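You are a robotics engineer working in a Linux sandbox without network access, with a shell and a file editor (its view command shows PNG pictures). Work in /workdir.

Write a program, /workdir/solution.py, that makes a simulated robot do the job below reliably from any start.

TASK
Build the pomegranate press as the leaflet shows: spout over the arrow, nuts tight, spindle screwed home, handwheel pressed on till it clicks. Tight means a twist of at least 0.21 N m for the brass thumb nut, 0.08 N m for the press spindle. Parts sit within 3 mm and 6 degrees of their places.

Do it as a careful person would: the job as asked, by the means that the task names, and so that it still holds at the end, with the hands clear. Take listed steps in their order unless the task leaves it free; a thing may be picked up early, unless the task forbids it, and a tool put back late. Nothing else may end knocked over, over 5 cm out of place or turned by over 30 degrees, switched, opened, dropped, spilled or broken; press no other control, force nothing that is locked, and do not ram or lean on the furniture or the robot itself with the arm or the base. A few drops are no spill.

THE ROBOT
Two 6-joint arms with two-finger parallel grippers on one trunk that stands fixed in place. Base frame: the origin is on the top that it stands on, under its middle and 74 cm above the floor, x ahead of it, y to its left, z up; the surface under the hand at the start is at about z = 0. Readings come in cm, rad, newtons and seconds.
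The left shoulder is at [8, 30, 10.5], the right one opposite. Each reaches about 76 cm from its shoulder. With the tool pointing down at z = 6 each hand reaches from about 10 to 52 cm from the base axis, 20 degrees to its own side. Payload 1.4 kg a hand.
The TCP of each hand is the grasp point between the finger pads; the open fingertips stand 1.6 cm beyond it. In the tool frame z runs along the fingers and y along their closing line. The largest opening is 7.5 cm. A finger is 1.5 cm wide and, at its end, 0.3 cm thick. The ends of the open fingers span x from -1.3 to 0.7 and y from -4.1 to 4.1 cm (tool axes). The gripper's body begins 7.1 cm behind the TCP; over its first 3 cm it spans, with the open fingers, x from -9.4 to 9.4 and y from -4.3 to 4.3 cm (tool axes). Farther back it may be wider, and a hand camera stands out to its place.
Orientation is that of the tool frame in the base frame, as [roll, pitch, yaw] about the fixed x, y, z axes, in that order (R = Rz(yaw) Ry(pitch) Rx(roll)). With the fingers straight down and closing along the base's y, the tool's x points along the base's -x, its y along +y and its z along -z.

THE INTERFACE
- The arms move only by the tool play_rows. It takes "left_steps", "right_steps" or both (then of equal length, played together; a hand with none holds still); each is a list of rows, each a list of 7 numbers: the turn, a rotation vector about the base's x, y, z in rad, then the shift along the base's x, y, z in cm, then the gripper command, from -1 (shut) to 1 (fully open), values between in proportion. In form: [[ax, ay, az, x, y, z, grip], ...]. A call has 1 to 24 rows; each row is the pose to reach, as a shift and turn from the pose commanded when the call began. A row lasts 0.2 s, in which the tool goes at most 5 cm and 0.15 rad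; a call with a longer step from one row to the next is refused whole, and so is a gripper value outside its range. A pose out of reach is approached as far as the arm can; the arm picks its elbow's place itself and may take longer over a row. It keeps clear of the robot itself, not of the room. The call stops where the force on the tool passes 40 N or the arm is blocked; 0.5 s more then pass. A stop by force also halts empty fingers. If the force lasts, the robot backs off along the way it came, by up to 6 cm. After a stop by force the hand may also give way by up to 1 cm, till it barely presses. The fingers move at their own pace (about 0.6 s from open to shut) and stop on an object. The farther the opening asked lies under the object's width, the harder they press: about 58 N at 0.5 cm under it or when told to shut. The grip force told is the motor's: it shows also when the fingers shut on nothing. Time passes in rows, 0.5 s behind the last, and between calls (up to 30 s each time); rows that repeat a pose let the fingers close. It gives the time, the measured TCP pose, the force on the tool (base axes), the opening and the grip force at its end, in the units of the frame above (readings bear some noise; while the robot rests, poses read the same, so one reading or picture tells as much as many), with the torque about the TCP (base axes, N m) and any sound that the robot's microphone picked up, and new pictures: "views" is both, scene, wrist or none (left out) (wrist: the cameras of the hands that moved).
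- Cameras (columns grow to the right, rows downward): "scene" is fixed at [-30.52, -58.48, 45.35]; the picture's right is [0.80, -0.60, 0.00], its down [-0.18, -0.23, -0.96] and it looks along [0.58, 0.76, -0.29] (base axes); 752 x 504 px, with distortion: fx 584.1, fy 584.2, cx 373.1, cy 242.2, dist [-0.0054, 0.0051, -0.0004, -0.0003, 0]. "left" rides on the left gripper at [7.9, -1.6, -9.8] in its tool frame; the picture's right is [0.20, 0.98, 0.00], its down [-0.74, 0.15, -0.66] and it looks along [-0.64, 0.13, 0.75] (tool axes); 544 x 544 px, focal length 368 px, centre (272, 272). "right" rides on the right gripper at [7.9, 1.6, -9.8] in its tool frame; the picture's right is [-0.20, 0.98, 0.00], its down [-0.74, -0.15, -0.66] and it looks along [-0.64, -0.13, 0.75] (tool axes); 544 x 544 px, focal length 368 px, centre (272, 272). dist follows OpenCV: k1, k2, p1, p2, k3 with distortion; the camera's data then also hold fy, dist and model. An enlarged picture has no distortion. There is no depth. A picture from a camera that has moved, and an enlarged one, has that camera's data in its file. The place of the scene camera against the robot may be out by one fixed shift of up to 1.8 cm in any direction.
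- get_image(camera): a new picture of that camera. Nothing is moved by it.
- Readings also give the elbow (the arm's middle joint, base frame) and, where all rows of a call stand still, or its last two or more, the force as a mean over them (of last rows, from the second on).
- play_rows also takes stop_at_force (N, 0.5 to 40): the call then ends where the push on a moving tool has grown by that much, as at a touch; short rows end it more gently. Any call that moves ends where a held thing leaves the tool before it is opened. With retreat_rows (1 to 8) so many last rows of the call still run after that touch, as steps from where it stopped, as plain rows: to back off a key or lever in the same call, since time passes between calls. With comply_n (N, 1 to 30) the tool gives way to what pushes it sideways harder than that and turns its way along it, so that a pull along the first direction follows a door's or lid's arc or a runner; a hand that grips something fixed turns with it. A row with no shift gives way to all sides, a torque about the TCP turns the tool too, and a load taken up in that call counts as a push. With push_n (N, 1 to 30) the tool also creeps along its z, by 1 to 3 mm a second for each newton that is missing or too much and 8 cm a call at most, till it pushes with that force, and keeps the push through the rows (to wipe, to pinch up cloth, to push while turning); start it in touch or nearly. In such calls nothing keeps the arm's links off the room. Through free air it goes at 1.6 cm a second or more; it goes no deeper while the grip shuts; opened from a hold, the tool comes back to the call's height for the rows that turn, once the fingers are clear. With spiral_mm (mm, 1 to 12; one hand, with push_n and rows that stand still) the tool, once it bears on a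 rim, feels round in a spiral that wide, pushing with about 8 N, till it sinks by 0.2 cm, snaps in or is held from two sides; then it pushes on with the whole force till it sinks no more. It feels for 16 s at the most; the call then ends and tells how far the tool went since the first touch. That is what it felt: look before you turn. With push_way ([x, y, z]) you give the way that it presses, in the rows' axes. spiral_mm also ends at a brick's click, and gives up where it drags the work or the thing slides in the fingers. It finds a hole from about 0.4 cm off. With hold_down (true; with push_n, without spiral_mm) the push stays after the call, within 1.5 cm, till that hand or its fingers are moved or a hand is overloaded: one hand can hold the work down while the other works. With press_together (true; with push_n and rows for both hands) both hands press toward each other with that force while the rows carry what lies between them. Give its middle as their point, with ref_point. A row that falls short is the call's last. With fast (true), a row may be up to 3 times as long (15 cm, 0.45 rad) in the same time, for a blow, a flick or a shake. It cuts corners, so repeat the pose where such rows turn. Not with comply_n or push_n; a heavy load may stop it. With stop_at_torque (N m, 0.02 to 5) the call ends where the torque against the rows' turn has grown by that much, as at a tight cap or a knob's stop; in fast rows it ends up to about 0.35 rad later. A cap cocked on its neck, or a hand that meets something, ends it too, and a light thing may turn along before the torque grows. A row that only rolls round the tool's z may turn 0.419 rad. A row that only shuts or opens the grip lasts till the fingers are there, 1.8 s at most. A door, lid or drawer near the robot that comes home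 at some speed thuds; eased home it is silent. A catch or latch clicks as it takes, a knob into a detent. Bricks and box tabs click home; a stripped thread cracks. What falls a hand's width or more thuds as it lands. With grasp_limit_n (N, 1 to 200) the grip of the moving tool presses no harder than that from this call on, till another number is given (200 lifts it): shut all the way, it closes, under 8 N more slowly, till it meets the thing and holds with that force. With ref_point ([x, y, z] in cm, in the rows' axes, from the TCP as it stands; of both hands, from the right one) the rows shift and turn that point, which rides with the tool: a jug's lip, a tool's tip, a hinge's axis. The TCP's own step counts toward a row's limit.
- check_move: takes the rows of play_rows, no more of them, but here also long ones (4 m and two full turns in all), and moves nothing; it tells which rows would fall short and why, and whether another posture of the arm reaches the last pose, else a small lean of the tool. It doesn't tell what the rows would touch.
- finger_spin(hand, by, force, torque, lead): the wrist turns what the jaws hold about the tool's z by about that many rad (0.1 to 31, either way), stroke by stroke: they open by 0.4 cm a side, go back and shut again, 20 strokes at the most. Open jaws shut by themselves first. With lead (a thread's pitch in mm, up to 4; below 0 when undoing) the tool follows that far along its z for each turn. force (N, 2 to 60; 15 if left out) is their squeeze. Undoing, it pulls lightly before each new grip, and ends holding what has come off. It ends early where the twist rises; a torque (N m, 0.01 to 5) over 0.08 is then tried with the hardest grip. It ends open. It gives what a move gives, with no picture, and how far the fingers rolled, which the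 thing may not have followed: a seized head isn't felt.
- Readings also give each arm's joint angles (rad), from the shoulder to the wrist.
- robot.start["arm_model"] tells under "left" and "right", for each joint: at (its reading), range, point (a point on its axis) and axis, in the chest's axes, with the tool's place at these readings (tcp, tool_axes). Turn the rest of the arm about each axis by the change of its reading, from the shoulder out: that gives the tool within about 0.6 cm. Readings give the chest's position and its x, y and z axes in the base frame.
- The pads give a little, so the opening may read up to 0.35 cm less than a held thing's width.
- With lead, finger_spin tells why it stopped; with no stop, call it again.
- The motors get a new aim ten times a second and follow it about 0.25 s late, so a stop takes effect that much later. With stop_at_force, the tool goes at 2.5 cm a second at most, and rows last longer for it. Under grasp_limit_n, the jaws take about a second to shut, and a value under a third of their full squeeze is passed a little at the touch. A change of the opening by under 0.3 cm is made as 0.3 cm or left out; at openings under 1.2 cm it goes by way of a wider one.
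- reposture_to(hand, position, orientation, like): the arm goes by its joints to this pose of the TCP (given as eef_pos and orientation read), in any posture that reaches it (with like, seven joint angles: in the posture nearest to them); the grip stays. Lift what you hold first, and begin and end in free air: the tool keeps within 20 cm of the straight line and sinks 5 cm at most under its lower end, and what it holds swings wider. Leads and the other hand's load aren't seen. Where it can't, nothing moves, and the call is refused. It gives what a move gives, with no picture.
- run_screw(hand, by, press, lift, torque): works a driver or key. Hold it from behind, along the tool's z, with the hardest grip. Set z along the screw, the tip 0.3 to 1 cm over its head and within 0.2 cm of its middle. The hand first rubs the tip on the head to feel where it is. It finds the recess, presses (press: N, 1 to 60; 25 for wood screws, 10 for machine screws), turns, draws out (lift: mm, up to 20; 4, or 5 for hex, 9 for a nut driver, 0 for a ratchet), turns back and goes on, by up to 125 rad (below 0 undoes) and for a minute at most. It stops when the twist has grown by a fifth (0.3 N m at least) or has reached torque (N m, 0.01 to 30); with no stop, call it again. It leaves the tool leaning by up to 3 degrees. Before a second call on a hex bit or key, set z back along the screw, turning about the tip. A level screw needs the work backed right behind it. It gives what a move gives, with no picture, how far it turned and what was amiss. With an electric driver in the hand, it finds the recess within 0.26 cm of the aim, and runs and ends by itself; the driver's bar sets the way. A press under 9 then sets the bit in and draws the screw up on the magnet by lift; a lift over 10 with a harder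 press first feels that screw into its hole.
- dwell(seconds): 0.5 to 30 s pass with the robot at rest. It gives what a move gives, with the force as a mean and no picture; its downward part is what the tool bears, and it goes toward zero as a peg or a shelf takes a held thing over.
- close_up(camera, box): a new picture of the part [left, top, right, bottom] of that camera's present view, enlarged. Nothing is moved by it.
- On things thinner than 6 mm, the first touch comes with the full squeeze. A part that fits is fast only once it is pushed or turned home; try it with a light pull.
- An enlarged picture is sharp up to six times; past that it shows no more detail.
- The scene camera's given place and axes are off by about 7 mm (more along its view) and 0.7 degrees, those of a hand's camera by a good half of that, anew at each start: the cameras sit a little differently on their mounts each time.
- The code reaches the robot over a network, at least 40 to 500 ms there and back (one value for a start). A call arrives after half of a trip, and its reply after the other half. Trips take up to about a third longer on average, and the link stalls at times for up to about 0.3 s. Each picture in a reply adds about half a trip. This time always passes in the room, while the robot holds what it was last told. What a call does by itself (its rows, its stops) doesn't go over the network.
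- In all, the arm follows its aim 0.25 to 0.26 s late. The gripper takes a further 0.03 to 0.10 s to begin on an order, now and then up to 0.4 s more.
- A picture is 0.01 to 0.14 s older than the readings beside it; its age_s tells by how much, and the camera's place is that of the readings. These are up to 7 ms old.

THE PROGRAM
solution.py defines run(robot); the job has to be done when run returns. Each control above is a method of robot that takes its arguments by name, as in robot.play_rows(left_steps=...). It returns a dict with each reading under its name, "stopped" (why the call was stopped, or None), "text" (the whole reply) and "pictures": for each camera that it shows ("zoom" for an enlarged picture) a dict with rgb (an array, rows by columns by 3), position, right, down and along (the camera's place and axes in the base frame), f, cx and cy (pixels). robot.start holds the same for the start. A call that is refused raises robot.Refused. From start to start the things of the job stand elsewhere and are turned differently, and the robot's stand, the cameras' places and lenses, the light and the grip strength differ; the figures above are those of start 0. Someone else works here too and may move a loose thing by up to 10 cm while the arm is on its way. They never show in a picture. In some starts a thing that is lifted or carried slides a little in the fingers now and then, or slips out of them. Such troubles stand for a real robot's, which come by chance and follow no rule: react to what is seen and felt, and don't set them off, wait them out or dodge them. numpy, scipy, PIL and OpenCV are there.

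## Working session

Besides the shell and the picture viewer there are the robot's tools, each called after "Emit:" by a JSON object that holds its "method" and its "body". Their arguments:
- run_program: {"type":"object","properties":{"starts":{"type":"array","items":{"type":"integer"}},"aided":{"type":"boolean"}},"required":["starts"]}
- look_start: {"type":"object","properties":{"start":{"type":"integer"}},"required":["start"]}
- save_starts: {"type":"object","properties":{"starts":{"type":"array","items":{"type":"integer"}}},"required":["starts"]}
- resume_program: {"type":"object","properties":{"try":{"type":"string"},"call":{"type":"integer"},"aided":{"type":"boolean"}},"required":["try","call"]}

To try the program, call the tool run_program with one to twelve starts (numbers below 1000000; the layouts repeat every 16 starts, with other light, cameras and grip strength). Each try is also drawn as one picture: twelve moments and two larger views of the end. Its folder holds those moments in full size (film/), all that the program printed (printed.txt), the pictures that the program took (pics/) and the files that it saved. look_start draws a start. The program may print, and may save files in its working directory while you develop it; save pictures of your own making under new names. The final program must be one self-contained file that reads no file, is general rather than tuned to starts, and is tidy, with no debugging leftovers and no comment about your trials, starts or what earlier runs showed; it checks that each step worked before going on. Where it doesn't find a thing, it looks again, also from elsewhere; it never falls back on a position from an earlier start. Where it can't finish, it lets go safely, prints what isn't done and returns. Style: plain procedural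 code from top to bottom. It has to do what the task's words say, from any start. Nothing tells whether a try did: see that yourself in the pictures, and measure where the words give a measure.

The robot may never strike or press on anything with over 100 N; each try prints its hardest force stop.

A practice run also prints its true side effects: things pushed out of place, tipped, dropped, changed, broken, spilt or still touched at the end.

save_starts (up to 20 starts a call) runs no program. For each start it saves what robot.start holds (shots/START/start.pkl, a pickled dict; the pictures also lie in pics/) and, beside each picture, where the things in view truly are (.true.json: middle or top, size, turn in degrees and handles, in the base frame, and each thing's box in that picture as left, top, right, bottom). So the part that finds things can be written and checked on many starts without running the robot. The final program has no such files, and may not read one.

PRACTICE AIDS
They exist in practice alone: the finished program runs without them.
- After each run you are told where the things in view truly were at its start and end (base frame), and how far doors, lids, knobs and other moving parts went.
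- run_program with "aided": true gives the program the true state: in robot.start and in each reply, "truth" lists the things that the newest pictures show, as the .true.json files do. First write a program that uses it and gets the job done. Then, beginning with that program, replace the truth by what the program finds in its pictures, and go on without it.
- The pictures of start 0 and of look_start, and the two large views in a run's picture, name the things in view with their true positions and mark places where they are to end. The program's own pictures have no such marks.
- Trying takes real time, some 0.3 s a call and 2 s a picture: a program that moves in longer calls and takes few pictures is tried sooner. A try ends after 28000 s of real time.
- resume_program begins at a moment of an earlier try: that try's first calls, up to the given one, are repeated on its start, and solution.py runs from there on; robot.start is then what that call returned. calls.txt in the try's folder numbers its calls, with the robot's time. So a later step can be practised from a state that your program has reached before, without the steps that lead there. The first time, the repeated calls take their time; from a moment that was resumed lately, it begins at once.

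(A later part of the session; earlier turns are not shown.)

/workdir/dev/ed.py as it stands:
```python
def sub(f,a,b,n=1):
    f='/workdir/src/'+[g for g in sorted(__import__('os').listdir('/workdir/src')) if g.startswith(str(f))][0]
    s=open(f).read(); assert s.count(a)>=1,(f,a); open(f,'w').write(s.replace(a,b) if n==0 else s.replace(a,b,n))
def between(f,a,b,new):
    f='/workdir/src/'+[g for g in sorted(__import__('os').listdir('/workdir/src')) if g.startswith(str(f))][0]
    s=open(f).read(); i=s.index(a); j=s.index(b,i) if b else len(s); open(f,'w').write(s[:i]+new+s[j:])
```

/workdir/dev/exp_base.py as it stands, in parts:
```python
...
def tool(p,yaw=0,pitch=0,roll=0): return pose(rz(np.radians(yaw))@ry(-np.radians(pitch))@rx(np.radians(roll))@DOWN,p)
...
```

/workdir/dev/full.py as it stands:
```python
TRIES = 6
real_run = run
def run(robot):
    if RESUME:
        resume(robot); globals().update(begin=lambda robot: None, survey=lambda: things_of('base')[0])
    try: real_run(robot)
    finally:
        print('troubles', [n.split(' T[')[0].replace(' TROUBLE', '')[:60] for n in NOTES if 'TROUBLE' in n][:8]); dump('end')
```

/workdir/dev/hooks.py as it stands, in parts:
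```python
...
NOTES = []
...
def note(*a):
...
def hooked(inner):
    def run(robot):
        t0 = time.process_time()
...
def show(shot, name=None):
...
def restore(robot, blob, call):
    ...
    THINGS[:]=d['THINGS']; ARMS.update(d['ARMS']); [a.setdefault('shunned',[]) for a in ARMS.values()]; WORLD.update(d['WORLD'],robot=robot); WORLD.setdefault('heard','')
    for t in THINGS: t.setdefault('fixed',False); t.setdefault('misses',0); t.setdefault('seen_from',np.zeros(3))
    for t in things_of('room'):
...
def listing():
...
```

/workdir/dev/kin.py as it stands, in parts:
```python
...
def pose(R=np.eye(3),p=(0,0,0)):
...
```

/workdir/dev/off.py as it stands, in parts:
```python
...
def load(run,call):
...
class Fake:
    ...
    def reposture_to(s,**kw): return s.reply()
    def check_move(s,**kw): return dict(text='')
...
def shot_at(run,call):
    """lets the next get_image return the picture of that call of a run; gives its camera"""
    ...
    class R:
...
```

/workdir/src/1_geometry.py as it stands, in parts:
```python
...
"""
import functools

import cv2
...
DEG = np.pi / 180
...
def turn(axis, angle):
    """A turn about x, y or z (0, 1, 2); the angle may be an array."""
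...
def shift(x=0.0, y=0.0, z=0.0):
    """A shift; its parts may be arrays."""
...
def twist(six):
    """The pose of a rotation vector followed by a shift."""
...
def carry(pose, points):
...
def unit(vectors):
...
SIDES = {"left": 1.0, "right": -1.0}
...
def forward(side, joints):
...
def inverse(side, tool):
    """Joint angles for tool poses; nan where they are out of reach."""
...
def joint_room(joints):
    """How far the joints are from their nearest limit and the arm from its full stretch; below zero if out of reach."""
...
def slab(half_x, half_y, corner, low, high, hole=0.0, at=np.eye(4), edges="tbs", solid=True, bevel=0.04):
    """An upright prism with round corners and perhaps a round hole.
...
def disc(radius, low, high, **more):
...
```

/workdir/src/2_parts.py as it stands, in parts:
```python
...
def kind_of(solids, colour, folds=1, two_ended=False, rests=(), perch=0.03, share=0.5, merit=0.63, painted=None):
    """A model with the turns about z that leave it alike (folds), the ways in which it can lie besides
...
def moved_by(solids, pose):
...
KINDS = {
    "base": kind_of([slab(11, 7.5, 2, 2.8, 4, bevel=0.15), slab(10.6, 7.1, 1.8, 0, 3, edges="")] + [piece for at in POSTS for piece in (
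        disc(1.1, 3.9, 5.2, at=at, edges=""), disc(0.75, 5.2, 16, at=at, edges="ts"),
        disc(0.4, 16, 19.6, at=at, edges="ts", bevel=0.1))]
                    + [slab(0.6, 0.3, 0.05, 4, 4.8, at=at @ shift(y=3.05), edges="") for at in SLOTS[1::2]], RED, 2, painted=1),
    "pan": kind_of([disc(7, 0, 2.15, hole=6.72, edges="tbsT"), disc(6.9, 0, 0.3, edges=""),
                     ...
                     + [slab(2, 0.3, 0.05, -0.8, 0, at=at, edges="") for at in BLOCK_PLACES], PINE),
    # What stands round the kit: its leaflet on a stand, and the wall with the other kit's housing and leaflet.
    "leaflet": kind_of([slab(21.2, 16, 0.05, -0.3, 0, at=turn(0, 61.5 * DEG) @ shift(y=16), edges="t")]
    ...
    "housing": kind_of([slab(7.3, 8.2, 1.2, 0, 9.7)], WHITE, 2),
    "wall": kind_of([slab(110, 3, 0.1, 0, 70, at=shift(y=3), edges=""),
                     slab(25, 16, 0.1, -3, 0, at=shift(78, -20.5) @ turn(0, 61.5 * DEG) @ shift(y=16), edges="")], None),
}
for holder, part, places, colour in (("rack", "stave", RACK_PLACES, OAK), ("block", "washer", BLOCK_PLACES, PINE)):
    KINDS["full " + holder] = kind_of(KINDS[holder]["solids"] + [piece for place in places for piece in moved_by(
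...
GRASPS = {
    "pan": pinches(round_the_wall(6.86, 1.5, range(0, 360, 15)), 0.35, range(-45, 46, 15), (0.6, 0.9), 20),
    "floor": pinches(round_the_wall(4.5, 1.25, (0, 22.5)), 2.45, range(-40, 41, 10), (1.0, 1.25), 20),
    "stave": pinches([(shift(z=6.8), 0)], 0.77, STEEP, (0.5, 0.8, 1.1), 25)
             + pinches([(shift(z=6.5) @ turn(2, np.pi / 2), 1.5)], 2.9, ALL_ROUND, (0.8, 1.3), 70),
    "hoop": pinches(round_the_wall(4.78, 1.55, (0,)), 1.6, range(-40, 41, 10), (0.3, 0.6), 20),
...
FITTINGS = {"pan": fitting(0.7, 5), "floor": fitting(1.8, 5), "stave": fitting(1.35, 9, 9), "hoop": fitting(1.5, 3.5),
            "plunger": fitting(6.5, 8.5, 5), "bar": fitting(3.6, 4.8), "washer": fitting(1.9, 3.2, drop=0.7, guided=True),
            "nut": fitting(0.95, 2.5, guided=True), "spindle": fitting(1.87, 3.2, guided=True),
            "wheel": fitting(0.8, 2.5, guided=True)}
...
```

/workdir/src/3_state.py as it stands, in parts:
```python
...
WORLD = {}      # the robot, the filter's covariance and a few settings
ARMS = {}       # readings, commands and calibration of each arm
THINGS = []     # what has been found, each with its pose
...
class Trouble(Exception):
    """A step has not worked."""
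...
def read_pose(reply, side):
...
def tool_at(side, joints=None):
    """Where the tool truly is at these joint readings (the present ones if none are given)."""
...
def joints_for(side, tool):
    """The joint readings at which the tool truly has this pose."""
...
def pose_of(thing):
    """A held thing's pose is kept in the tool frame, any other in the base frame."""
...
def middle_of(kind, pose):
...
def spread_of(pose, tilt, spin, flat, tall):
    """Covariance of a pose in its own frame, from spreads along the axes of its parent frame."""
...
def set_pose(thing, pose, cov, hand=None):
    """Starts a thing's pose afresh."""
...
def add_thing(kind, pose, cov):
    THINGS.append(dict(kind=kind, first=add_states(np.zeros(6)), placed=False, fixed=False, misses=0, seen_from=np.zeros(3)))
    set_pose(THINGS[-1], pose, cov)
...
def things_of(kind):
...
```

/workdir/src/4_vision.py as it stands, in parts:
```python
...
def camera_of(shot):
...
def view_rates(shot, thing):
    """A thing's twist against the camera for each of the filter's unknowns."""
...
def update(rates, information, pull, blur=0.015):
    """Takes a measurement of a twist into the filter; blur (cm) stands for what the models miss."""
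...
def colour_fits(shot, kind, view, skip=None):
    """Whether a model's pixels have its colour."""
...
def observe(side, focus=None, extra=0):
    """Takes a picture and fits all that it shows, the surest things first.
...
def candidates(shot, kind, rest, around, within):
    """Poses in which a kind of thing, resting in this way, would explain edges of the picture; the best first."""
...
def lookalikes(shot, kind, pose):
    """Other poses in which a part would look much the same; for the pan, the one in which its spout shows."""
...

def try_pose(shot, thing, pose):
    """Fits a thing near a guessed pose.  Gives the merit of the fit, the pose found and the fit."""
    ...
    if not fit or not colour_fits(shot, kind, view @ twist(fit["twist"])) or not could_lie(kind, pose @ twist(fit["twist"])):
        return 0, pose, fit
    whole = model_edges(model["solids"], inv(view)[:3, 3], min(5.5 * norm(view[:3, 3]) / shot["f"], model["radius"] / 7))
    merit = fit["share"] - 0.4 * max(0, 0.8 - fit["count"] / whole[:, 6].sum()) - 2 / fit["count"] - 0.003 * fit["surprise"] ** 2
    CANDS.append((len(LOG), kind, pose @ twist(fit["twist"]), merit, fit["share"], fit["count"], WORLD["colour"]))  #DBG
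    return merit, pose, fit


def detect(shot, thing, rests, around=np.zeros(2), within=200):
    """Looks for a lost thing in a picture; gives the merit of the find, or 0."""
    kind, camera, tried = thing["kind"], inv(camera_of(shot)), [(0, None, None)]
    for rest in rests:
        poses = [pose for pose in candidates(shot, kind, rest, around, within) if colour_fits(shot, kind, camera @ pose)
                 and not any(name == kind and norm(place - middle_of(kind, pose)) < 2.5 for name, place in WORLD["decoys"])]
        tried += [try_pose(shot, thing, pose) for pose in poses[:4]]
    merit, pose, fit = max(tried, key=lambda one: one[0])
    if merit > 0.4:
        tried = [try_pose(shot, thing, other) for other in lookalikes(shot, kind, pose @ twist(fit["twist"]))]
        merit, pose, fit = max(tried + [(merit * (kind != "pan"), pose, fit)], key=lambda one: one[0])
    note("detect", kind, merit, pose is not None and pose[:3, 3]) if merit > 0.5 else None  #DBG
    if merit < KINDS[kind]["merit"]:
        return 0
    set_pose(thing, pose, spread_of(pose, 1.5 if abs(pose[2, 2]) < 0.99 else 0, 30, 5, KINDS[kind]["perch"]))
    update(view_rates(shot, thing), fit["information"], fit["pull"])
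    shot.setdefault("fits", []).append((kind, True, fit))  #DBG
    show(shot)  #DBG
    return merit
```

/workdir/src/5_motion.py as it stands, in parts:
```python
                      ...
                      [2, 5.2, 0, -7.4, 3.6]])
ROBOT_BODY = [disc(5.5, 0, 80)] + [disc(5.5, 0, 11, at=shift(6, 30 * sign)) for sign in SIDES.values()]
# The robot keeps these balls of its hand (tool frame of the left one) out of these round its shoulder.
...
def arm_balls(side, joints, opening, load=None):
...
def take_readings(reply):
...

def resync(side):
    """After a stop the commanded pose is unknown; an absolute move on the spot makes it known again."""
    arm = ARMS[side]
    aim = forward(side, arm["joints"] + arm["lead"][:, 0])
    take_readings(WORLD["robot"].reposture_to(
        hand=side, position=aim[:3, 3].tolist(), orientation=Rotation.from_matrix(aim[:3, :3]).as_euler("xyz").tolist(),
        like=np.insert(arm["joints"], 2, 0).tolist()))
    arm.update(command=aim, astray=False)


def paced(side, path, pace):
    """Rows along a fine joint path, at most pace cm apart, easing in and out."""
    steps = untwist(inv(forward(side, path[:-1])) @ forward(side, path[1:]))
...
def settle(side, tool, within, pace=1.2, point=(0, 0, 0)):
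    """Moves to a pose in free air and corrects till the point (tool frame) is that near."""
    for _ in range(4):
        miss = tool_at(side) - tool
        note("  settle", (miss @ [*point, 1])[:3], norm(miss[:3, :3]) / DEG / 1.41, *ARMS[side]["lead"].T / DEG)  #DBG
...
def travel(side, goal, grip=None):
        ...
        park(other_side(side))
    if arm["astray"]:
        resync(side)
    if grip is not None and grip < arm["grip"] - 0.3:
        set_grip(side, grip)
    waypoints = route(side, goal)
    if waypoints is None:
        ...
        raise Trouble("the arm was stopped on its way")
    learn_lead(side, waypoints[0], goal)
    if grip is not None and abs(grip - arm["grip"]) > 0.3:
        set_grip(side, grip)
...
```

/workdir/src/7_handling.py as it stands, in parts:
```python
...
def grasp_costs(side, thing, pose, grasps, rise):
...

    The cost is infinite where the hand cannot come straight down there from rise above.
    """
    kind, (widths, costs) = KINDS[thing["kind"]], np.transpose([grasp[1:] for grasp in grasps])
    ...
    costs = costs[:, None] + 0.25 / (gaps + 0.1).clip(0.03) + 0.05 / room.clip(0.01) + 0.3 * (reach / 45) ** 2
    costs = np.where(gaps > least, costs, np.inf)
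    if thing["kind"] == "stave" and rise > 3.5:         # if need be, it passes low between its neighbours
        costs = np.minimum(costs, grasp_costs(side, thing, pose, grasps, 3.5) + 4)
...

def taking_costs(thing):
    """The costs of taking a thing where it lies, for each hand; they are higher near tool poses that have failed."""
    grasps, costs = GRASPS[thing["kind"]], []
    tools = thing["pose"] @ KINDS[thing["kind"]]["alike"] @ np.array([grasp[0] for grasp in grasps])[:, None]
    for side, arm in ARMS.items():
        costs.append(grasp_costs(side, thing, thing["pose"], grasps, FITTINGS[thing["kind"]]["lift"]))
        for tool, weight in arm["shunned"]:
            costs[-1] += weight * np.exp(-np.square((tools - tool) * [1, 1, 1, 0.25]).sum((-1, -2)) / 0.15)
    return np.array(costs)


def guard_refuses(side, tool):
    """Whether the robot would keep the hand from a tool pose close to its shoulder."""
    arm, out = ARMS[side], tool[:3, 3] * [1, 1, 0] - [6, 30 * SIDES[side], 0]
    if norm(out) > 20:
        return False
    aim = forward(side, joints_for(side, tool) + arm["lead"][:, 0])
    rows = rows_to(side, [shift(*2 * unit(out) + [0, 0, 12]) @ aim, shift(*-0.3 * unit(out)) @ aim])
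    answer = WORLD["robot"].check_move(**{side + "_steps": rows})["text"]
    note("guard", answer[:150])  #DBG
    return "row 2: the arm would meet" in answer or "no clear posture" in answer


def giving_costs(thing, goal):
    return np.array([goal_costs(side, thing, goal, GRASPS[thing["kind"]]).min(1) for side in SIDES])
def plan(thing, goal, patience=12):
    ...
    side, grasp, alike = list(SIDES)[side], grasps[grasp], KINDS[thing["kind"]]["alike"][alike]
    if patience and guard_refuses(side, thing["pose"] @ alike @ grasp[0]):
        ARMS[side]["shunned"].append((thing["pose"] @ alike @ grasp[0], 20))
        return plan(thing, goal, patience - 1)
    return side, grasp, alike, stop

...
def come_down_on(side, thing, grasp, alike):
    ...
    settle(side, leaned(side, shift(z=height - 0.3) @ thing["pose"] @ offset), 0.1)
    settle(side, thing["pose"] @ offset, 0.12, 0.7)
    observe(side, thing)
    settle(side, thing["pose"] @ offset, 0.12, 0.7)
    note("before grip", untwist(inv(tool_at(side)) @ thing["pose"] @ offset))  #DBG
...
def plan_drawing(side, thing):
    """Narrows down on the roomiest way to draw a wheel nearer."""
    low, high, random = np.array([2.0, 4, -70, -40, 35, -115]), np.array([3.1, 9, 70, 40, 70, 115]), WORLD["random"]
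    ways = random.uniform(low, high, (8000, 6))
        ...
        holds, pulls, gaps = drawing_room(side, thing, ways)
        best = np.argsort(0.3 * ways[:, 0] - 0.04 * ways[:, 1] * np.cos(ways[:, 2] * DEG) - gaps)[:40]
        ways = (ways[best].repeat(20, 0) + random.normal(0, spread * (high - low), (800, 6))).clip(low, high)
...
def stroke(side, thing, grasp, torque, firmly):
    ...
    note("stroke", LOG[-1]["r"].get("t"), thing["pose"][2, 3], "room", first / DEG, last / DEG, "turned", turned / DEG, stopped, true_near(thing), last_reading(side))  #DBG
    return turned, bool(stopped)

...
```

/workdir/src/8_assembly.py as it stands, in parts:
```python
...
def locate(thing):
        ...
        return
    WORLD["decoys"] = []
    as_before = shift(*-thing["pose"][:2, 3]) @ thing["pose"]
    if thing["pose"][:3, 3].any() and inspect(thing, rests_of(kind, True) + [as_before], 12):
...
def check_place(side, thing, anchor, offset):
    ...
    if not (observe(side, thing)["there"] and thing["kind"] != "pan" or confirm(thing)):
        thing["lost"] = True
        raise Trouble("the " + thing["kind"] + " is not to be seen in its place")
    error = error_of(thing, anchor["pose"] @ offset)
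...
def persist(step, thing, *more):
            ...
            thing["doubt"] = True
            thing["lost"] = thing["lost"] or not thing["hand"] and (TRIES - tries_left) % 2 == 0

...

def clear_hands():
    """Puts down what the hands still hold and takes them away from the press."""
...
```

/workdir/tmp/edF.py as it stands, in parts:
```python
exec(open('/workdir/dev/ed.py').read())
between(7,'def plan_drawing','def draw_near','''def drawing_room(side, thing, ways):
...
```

```bash
cd /workdir && python tmp/mont.py tmp/m.png 3 0.55 runs/027_start73/v1278.jpg runs/027_start73/v1281.jpg runs/027_start73/v1286.jpg; python - <<'EOF'
exec(open('/workdir/dev/off.py').read())
d=pickle.load(open('runs/027_start73/log.pkl','rb'))['log']
for i in range(1278,1292):
    r=d[i]['r']
    if 'left_force' in r: print(i+1,r['left_eef_pos'],r['left_force'],r['left_ft_torque'],r['left_gripper_width'],r['left_elbow'])
load('027_start73',1292); listing(); print(NOTES[-1])
side='left'; j=inverse(side,read_pose(d[1283]['r'],side)); c,r=arm_balls(side,j[None],4.4)
for t in THINGS:
    if not t['lost']:
        g=np.array([gaps_to(KINDS[t['kind']]['solids'],pose_of(t),c[:,[k]],r[[k]])[0] for k in range(len(r))])
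        if g.min()<3: print(t['kind'],g.min().round(2),g.argmin(),c[0,g.argmin()])
print((c[0,:,2]-r).min(), tool_at(side,j))
EOF
```

```text
1279 [57.3, 42.76, 3.92] [1.6, 0.3, 2.2] [-0.08, 0.04, 0.01] 4.39 [24.7, 40.1, 28.6]
1280 [57.41, 42.75, 4.07] [-1.9, -3.0, -1.6] [0.03, 0.04, 0.01] 4.39 [24.7, 40.1, 28.6]
1282 [57.58, 42.59, 3.56] [-1.6, 0.4, 9.3] [0.94, 0.56, 0.51] 4.35 [24.81, 39.99, 28.52]
1283 [57.53, 42.85, 3.55] [1.2, 1.2, 10.3] [1.18, 0.67, 0.68] 4.33 [24.7, 40.12, 28.6]
1284 [57.61, 42.59, 3.53] [-2.2, 1.0, 10.9] [1.02, 0.66, 0.61] 4.33 [24.69, 39.99, 28.61]
1285 [57.58, 42.77, 3.51] [-4.4, -2.6, 13.3] [1.31, 0.81, 0.8] 4.33 [24.69, 39.99, 28.61]
1287 [57.59, 42.74, 3.5] [-4.4, -1.5, 12.8] [1.33, 0.76, 0.82] 4.33 [24.69, 39.99, 28.61]
1288 [57.57, 42.62, 3.45] [-9.5, -5.2, 13.2] [1.27, 0.66, 0.84] 4.33 [24.69, 39.99, 28.61]
1289 [57.54, 42.8, 3.42] [-9.1, -3.9, 14.6] [1.42, 0.86, 0.91] 4.32 [24.7, 40.09, 28.61]
1290 [57.63, 42.63, 3.41] [-4.8, 0.0, 16.4] [1.63, 1.01, 0.93] 4.32 [24.71, 40.01, 28.61]
1291 [58.99, 43.19, 3.36] [-2.8, 0.9, 9.7] [0.2, 0.13, 0.06] 0.0 [24.99, 40.22, 28.2]
1292 [58.34, 42.19, 3.29] [-5.0, -1.9, 12.8] [1.04, 0.51, 0.69] 2.95 [25.0, 40.0, 28.28]
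1292: THINGS base 29.9 7.8 9.9 a-90; leaflet 62.1 6.2 13.8 a-91; housing 42.0 -43.7 4.7 a-90; rack 21.1 -17.4 0.9 a90; bar 30.0 7.8 16.9 a90; pan 28.8 7.8 5.0 a-91; floor 29.8 7.7 5.2 a89; hoop 29.9 7.6 12.1 a-45; block 41.1 -25.5 1.3 a-4; plunger 29.9 7.7 10.5 a-45; wheel 57.8 42.4 1.0 a135; nut 29.9 -1.4 18.8 a45; nut 29.9 16.9 18.8 a-30; spindle 29.9 7.7 18.4 a-45 pics 0
wheel 1.01 15 [59.59 43.85  2.27]
2.0709372096249505 [[ 0.54 -0.71  0.46 57.53]
 [-0.55 -0.71 -0.45 42.57]
 [ 0.64 -0.01 -0.77  3.63]
 [ 0.    0.    0.    1.  ]]
```

View /workdir/tmp/m.png

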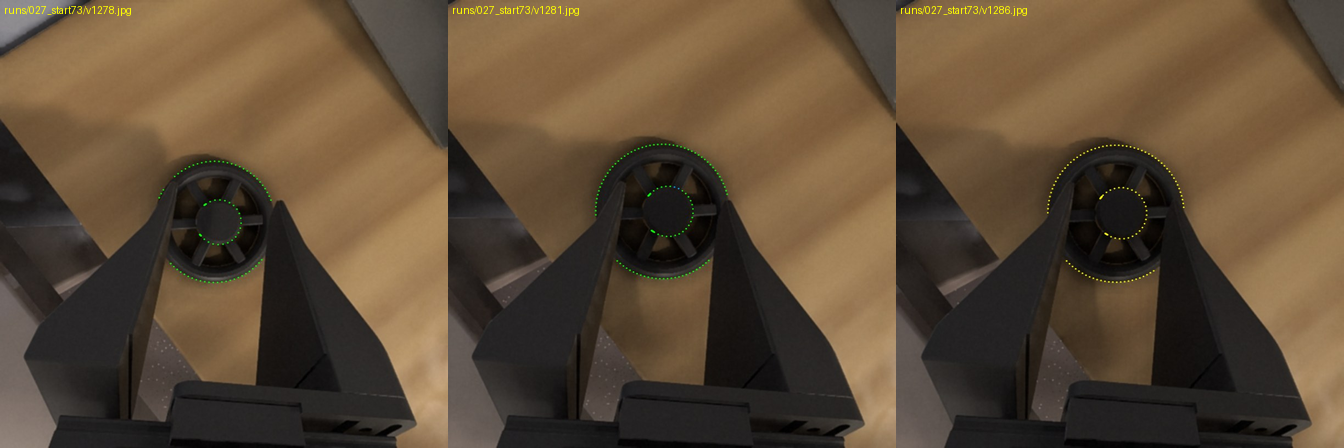

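```bash
cd /workdir && ls runs/027_start73/pics | head -12; ls runs/027_start73/v00*.jpg | head -14 | xargs -n1 basename | tr '\n' ' '; python tmp/mont.py tmp/m.png 3 0.6 runs/027_start73/pics/000_scene.png $(ls runs/027_start73/v12[67]*.jpg | tail -3 | head -2) $(ls runs/027_start73/v00*.jpg | head -6 | tail -3)
```

```text
000_left.json
000_left.png
000_right.json
000_right.png
000_scene.json
000_scene.png
001_left.json
001_left.png
004_right.json
004_right.png
011_left.json
011_left.png
v0009.jpg v0011.jpg v0013.jpg v0015.jpg v0017.jpg v0019.jpg v0021.jpg v0023.jpg v0025.jpg v0027.jpg v0029.jpg v0031.jpg v0033.jpg v0035.jpg 
```

View /workdir/tmp/m.png

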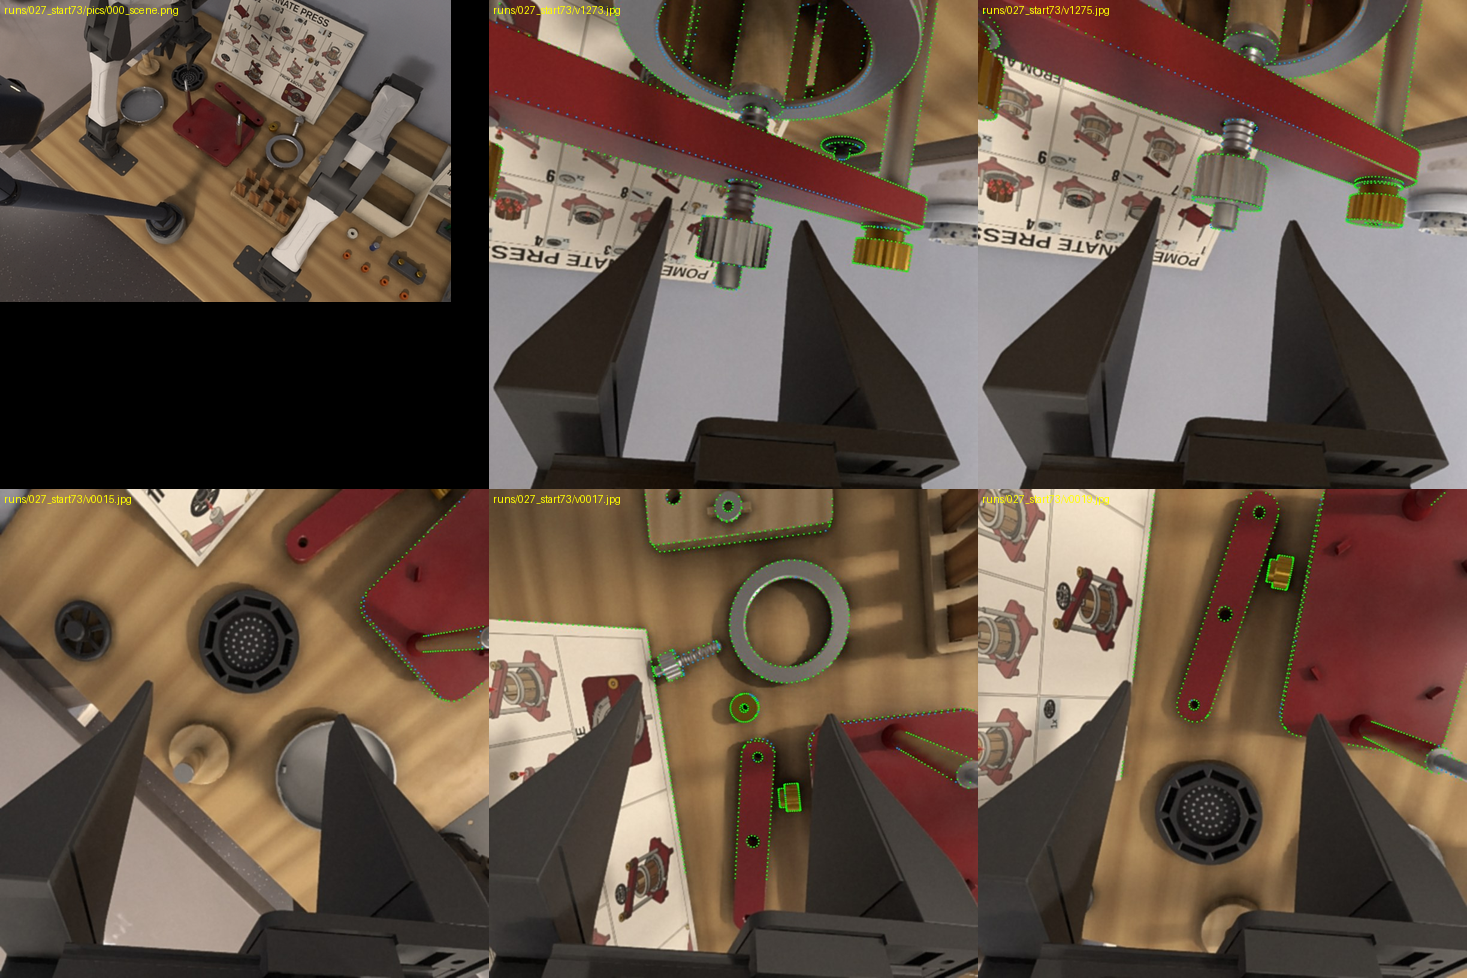

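```bash
cd /workdir && python - <<'EOF'
import cv2,numpy as np,glob
fs=[glob.glob('runs/027_start%d/pics/000_scene.png'%s)[0] for s in (73,66,74,72,67,69)]
ims=[cv2.resize(cv2.imread(f),None,fx=0.66,fy=0.66,interpolation=cv2.INTER_AREA) for f in fs]
cv2.imwrite('tmp/m.png',np.vstack([np.hstack(ims[:3]),np.hstack(ims[3:])]))
EOF
```

```text
(no output)
```

View /workdir/tmp/m.png

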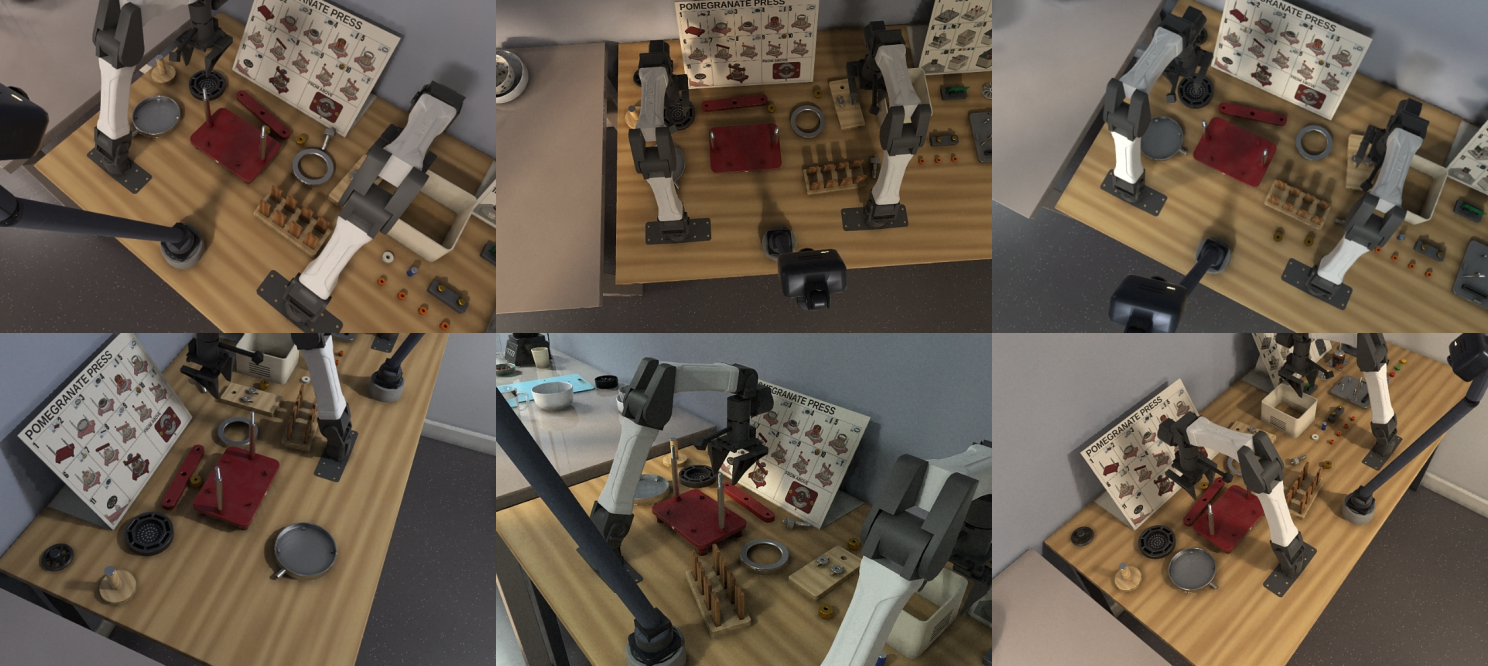

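```bash
cd /workdir && cat > tmp/c1.py <<'EOF'
exec(open('/workdir/dev/off.py').read())
import json
ims=[]
for s in (73,66,74,72,67,69):
    run='027_start%d'%s; c=[int(os.path.basename(f)[5:9]) for f in sorted(glob.glob('runs/%s/state*.pkl'%run))][0]; load(run,c); base=things_of('base')[0]['pose']
    d=pickle.load(open('runs/%s/log.pkl'%run,'rb'))['start']['pictures']['scene']
    im=cv2.imread('runs/%s/pics/000_scene.png'%run); R=np.array([d['right'],d['down'],d['along']]); o=np.array(d['position'])-ARMS['left']['origin']
    def px(p): q=(carry(base,np.array(p,float))-o)@R.T; return (q[:,:2]/q[:,2:]*d['f']+[d['cx'],d['cy']])
    for (x,z,col) in ((-40,0,(0,255,0)),(-44,2.5,(0,0,255)),(-44,8,(255,0,0)),(-44,16,(255,255,0))):
        for u,v in px([(x,y,z) for y in range(-40,43,3)]): cv2.circle(im,(int(u),int(v)),2,col,-1)
    for u,v in px([(x,y,0) for x in (-11,11) for y in (-7,7)]): cv2.circle(im,(int(u),int(v)),2,(0,255,255),-1)
    ims.append(cv2.resize(im,None,fx=0.66,fy=0.66,interpolation=cv2.INTER_AREA))
cv2.imwrite('tmp/m.png',np.vstack([np.hstack(ims[:3]),np.hstack(ims[3:])]))
EOF
python tmp/c1.py
```

```text
(no output)
```

View /workdir/tmp/m.png

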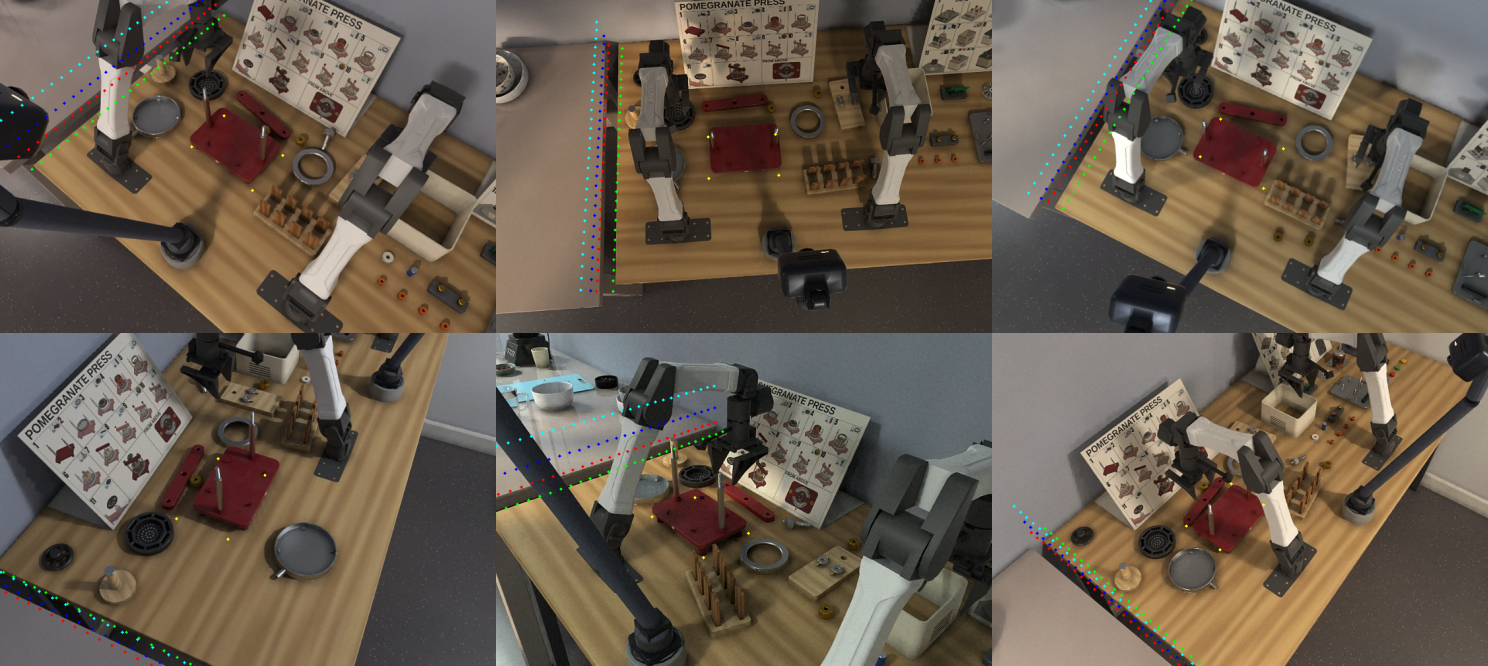

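```bash
cd /workdir && python - <<'EOF'
exec(open('/workdir/dev/ed.py').read())
# counter, plates
sub(2,'''    # What stands round the kit: its leaflet on a stand, and the wall with the other kit's housing and leaflet.''',
'''    # What stands round the kit: its leaflet, the other kit's housing, and the room (wall, other leaflet, counter).''')
sub(2,'''    "wall": kind_of([slab(110, 3, 0.1, 0, 70, at=shift(y=3), edges=""),
                     slab(25, 16, 0.1, -3, 0, at=shift(78, -20.5) @ turn(0, 61.5 * DEG) @ shift(y=16), edges="")], None),''',
'''    "wall": kind_of([slab(110, 3, 0.1, 0, 70, at=shift(y=3), edges=""),
                     slab(25, 16, 0.1, -3, 0, at=shift(78, -20.5) @ turn(0, 61.5 * DEG) @ shift(y=16), edges=""),
                     slab(20, 42, 0.1, -1, 3, at=shift(-63.3, -42), edges=""),
                     slab(10, 42, 0.1, 3, 20, at=shift(-73.3, -42), edges="")], None),''')
sub(5,'''ROBOT_BODY = [disc(5.5, 0, 80)] + [disc(5.5, 0, 11, at=shift(6, 30 * sign)) for sign in SIDES.values()]''',
'''ROBOT_BODY = [disc(5.5, 0, 80)] + [piece for sign in SIDES.values() for piece in moved_by(
    [disc(5.5, 0, 11), slab(4.2, 10.5, 0.5, 0, 2)], shift(6, 30 * sign))]''')
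# resync
between(5,'def resync(','def paced(','''def resync(side):
    """After a stop the commanded pose is unknown; an absolute move on the spot, if there is room, makes it known again."""
    arm = ARMS[side]
    aim = forward(side, arm["joints"] + arm["lead"][:, 0])
    with contextlib.suppress(WORLD["robot"].Refused):
        take_readings(WORLD["robot"].reposture_to(
            hand=side, position=aim[:3, 3].tolist(), orientation=Rotation.from_matrix(aim[:3, :3]).as_euler("xyz").tolist(),
            like=np.insert(arm["joints"], 2, 0).tolist()))
        arm.update(command=aim, astray=False)


''')
sub(1,'import functools\n','import contextlib\nimport functools\n')
sub(5,'''    learn_lead(side, waypoints[0], goal)
    if grip''','''    if arm["astray"]:
        resync(side)
    else:
        learn_lead(side, waypoints[0], goal)
    if grip''')
# shunning, guard
sub(7,'''    The cost is infinite where the hand cannot come straight down there from rise above.
''','''    The cost is infinite where the hand cannot come straight down there from rise above, and higher near
    tool poses that have failed.
''')
sub(7,'''    costs = np.where(gaps > least, costs, np.inf)
''','''    for tool, weight in ARMS[side]["shunned"]:
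        costs = costs + weight * np.exp(-np.square((tools - tool) * [1, 1, 1, 0.25]).sum((-1, -2)) / 0.15)
    costs = np.where(gaps > least, costs, np.inf)
''')
between(7,'def taking_costs(','def giving_costs','''def taking_costs(thing):
    """The costs of taking a thing where it lies, for each hand."""
    grasps, rise = GRASPS[thing["kind"]], FITTINGS[thing["kind"]]["lift"]
    return np.array([grasp_costs(side, thing, thing["pose"], grasps, rise) for side in SIDES])


def guard_refuses(side, tool):
    """Whether the robot would keep the hand from a tool pose close to its shoulder; such a pose is shunned from then on."""
    arm, out = ARMS[side], tool[:3, 3] * [1, 1, 0] - [6, 30 * SIDES[side], 0]
    aims = joints_for(side, np.array([shift(z=3), shift(*-0.3 * unit(out) - [0, 0, 0.4])]) @ tool) + arm["lead"][:, 0]
    if norm(out) > 30 or not np.isfinite(aims).all():
        return False
    way = np.vstack([np.linspace(arm["joints"], PARKED, 6)[1:], np.linspace(PARKED, aims[0], 12)[1:], aims[1]])
    answer = WORLD["robot"].check_move(**{side + "_steps": rows_to(side, forward(side, way))})["text"]
    note("guard", answer[:150])  #DBG
    if "the arm would meet" in answer:
        arm["shunned"].append((tool, 20))
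    return "the arm would meet" in answer


''')
sub(7,'''    if patience and guard_refuses(side, thing["pose"] @ alike @ grasp[0]):
        ARMS[side]["shunned"].append((thing["pose"] @ alike @ grasp[0], 20))
        return plan(thing, goal, patience - 1)
''','''    costs = goal_costs(side, thing, goal, [grasp]) if stop is None else grasp_costs(side, thing, stop, [grasp], rise)
    end = (goal if stop is None else stop) @ KINDS[thing["kind"]]["alike"][np.argmin(costs)]
    if patience and (guard_refuses(side, thing["pose"] @ alike @ grasp[0]) or guard_refuses(side, end @ grasp[0])):
        return plan(thing, goal, patience - 1)
''')
# blocked hand
sub(7,'''    settle(side, thing["pose"] @ offset, 0.12, 0.7)
    observe(side, thing)
''','''    lead = ARMS[side]["lead"]
    settle(side, thing["pose"] @ offset, 0.12, 0.7)
    if norm((tool_at(side) - thing["pose"] @ offset)[:3, 3]) > 0.6:
        ARMS[side]["lead"] = lead
        lift_clear(side)
        raise Trouble("something keeps the hand from the " + thing["kind"])
    observe(side, thing)
''')
sub(7,'''    return turned, bool(stopped)''','''    return turned, "torque" in str(stopped)''')
# drawing
sub(7,'np.array([2.0, 4, -70, -40, 35, -115])','np.array([2.0, 3, -70, -40, 35, -115])')
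sub(7,'0.04 * ways[:, 1]','0.02 * ways[:, 1]')
sub(8,'''    for _ in range(4):
        if thing["kind"] == "wheel" and''','''    for _ in range(6):
        if thing["kind"] == "wheel" and''')
# persist
sub(8,'TRIES = 6','TRIES = 8')
sub(8,'''            thing["lost"] = thing["lost"] or not thing["hand"] and (TRIES - tries_left) % 2 == 0''',
'''            if tries_left % 2 == 0 and not thing["hand"] and thing["kind"] != "stave":
                thing["lost"] = True''')
between(8,'def clear_hands(','def run(','''def lower_and_let_go(side):
    """Lowers the held thing straight down till it touches something, and opens the fingers there."""
    thing = ARMS[side]["load"]
    way = joints_for(side, shift(z=-np.arange(0, tool_at(side)[2, 3], 0.5)) @ tool_at(side))
    play(side, way[:max(1, np.argmin(np.r_[joint_room(way) > -0.02, False]))], stop_at_force=10)
    set_grip(side, thing["width"] + 1.5)
    ARMS[side]["load"] = None
    thing.update(pose=pose_of(thing), hand=None)
    lift_clear(side)


def clear_hands():
    """Puts down what the hands still hold and takes them away from the press."""
    for side in sorted(SIDES, key=lambda side: ARMS[side]["load"] is None):
        for attempt in range(4):
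            try:
                if attempt > 1 and has_load(side):
                    lower_and_let_go(side)
                get_rid_of_load(side)
                park(side)
                break
            except (Trouble, ValueError, WORLD["robot"].Refused) as trouble:
                print("The", side, "hand is not clear yet:", trouble)


''')
# askew
between(4,'def try_pose(','    thing["lost"] = True\n    rates','''def try_pose(shot, thing, pose, askew=False):
    """Fits a thing near a guessed pose, in which it may lie askew on something.

    Gives the merit of the fit, the guess with its covariance, and the fit.
    """
    kind, model = thing["kind"], KINDS[thing["kind"]]
    guess = pose, spread_of(pose, 8 if askew else 1.5 * (abs(pose[2, 2]) < 0.99), 30, 5, 0.8 if askew else model["perch"])
    set_pose(thing, *guess)
''')
sub(4,'        return 0, pose, fit\n','        return 0, guess, fit\n')
sub(4,'    return merit, pose, fit\n','    return merit - 0.06 * askew, guess, fit\n')
between(4,'def detect(',None,'''def detect(shot, thing, rests, around=np.zeros(2), within=200):
    """Looks for a lost thing in a picture; gives the merit of the find, or 0."""
    kind, camera, tried = thing["kind"], inv(camera_of(shot)), [(0, None, None)]
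    for rest in rests:
        poses = [pose for pose in candidates(shot, kind, rest, around, within) if colour_fits(shot, kind, camera @ pose)
                 and not any(name == kind and norm(place - middle_of(kind, pose)) < 2.5 for name, place in WORLD["decoys"])]
        tried += [try_pose(shot, thing, pose) for pose in poses[:4]]
    best, askew = max(tried, key=merit_of), False
    if thing["handled"] and 0.35 < merit_of(best) < 0.85:
        tilted = max([try_pose(shot, thing, found_by(one), True) for one in sorted(tried, key=merit_of)[-3:] if merit_of(one)],
                     key=merit_of)
        askew = merit_of(tilted) > max(merit_of(best), 0.7)
        best = tilted if askew else best
    if merit_of(best) > 0.4:
        tried = [try_pose(shot, thing, other, askew) for other in lookalikes(shot, kind, found_by(best))]
        best = max(tried + [(0, None, None) if kind == "pan" else best], key=merit_of)
    merit, guess, fit = best
    note("detect", kind, merit, askew, guess is not None and found_by(best)[:3, 3]) if merit > 0.5 else None  #DBG
    if merit < KINDS[kind]["merit"]:
        return 0
    set_pose(thing, *guess)
    update(view_rates(shot, thing), fit["information"], fit["pull"])
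    shot.setdefault("fits", []).append((kind, True, fit))  #DBG
    show(shot)  #DBG
    return merit
''')
sub(4,'def detect(','''def merit_of(trial):
    return trial[0]


def found_by(trial):
    return trial[1][0] @ twist(trial[2]["twist"])


def detect(''')
sub(3,'placed=False, fixed=False, misses=0, seen_from=np.zeros(3)))','placed=False, fixed=False, handled=False, misses=0,\n                       seen_from=np.zeros(3)))')
sub(8,'''    WORLD["decoys"] = []
    as_before''','''    WORLD["decoys"], thing["handled"] = [], True
    as_before''')
EOF
sed -i "s/t.setdefault('fixed',False);/t.setdefault('fixed',False); t.setdefault('handled',False);/" dev/hooks.py; sed -i 's/^TRIES = 6$//' dev/full.py
grep -E "detect pan|spout" runs/027_start67/notes.txt | awk -F: '$1>60' | head -14 | cut -c1-120; grep DUMP runs/027_start67/notes.txt | head -4
```

```text
81: spout 0.99 0.73
83: spout 1.04 0.67
83: detect pan 0.57 [35.15 47.26  1.72]
85: spout 0.99 0.70
95: spout 0.92 0.53
97: spout 0.89 0.50
97: detect pan 0.70 [35.3  47.26  1.58]
99: spout 0.87 0.55
99: detect pan 0.55 [35.16 47.33  1.71]
101: spout 0.86 0.60
103: spout 0.96 0.50
103: detect pan 0.52 [35.39 47.4   1.75]
105: spout 0.81 0.54
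117: spout 0.65 0.54
63: DUMP state0063.pkl survey
76: DUMP state0076.pkl trouble
147: DUMP state0147.pkl trouble
217: DUMP state0217.pkl trouble
```

```bash
cd /workdir && sed -i 's/"handled"/"strayed"/; s/handled=False/strayed=False/' src/*.py && sed -i "s/'handled'/'strayed'/" dev/hooks.py && cat > tmp/d67.py <<'EOF'
exec(open('/workdir/dev/off.py').read())
for call in (81,83,85,95,97,99,103):
    load('027_start67',76); t=[x for x in THINGS if x['kind']=='pan'][0]; t['strayed']=True; t['lost']=True
    side=shot_at('027_start67',call); NOTES.clear(); t0=time.time()
    m=detect(observe(side),t,rests_of('pan',True),np.array([35,47.]),12)
    print(call,m,t['pose'][:3,3],np.degrees(np.arccos(t['pose'][2,2])).round(1),np.degrees(np.arctan2(t['pose'][1,0],t['pose'][0,0])).round(),[n for n in NOTES if 'detect' in n],round(time.time()-t0))
EOF
python tmp/d67.py
```

```text
81 0 [35.08 45.21  4.27] 0.0 94.0 [] 2
83 0 [35.11 47.25  1.72] 0.0 -103.0 [] 2
85 0 [35.38 47.26  1.73] 0.0 -99.0 [] 2
95 0 [35.1 47.4  1.7] 0.0 -1.0 [] 1
97 0.7646919007499813 [35.31 47.44  1.19] 6.4 -103.0 ['97: detect pan 0.76 True [35.31 47.44  1.19]'] 2
99 0.7303310577910365 [35.32 47.44  1.2 ] 8.4 -103.0 ['99: detect pan 0.73 True [35.32 47.44  1.2 ]'] 2
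103 0.7042669078721204 [35.35 47.45  1.46] 10.4 -105.0 ['103: detect pan 0.70 True [35.35 47.45  1.46]'] 2
```

```bash
cd /workdir && python tmp/mont.py tmp/m.png 4 0.46 runs/027_start67/v0081.jpg runs/027_start67/v0083.jpg runs/027_start67/v0085.jpg runs/027_start67/v0095.jpg tmp/v0097.jpg tmp/v0099.jpg tmp/v0103.jpg
```

```text
(no output)
```

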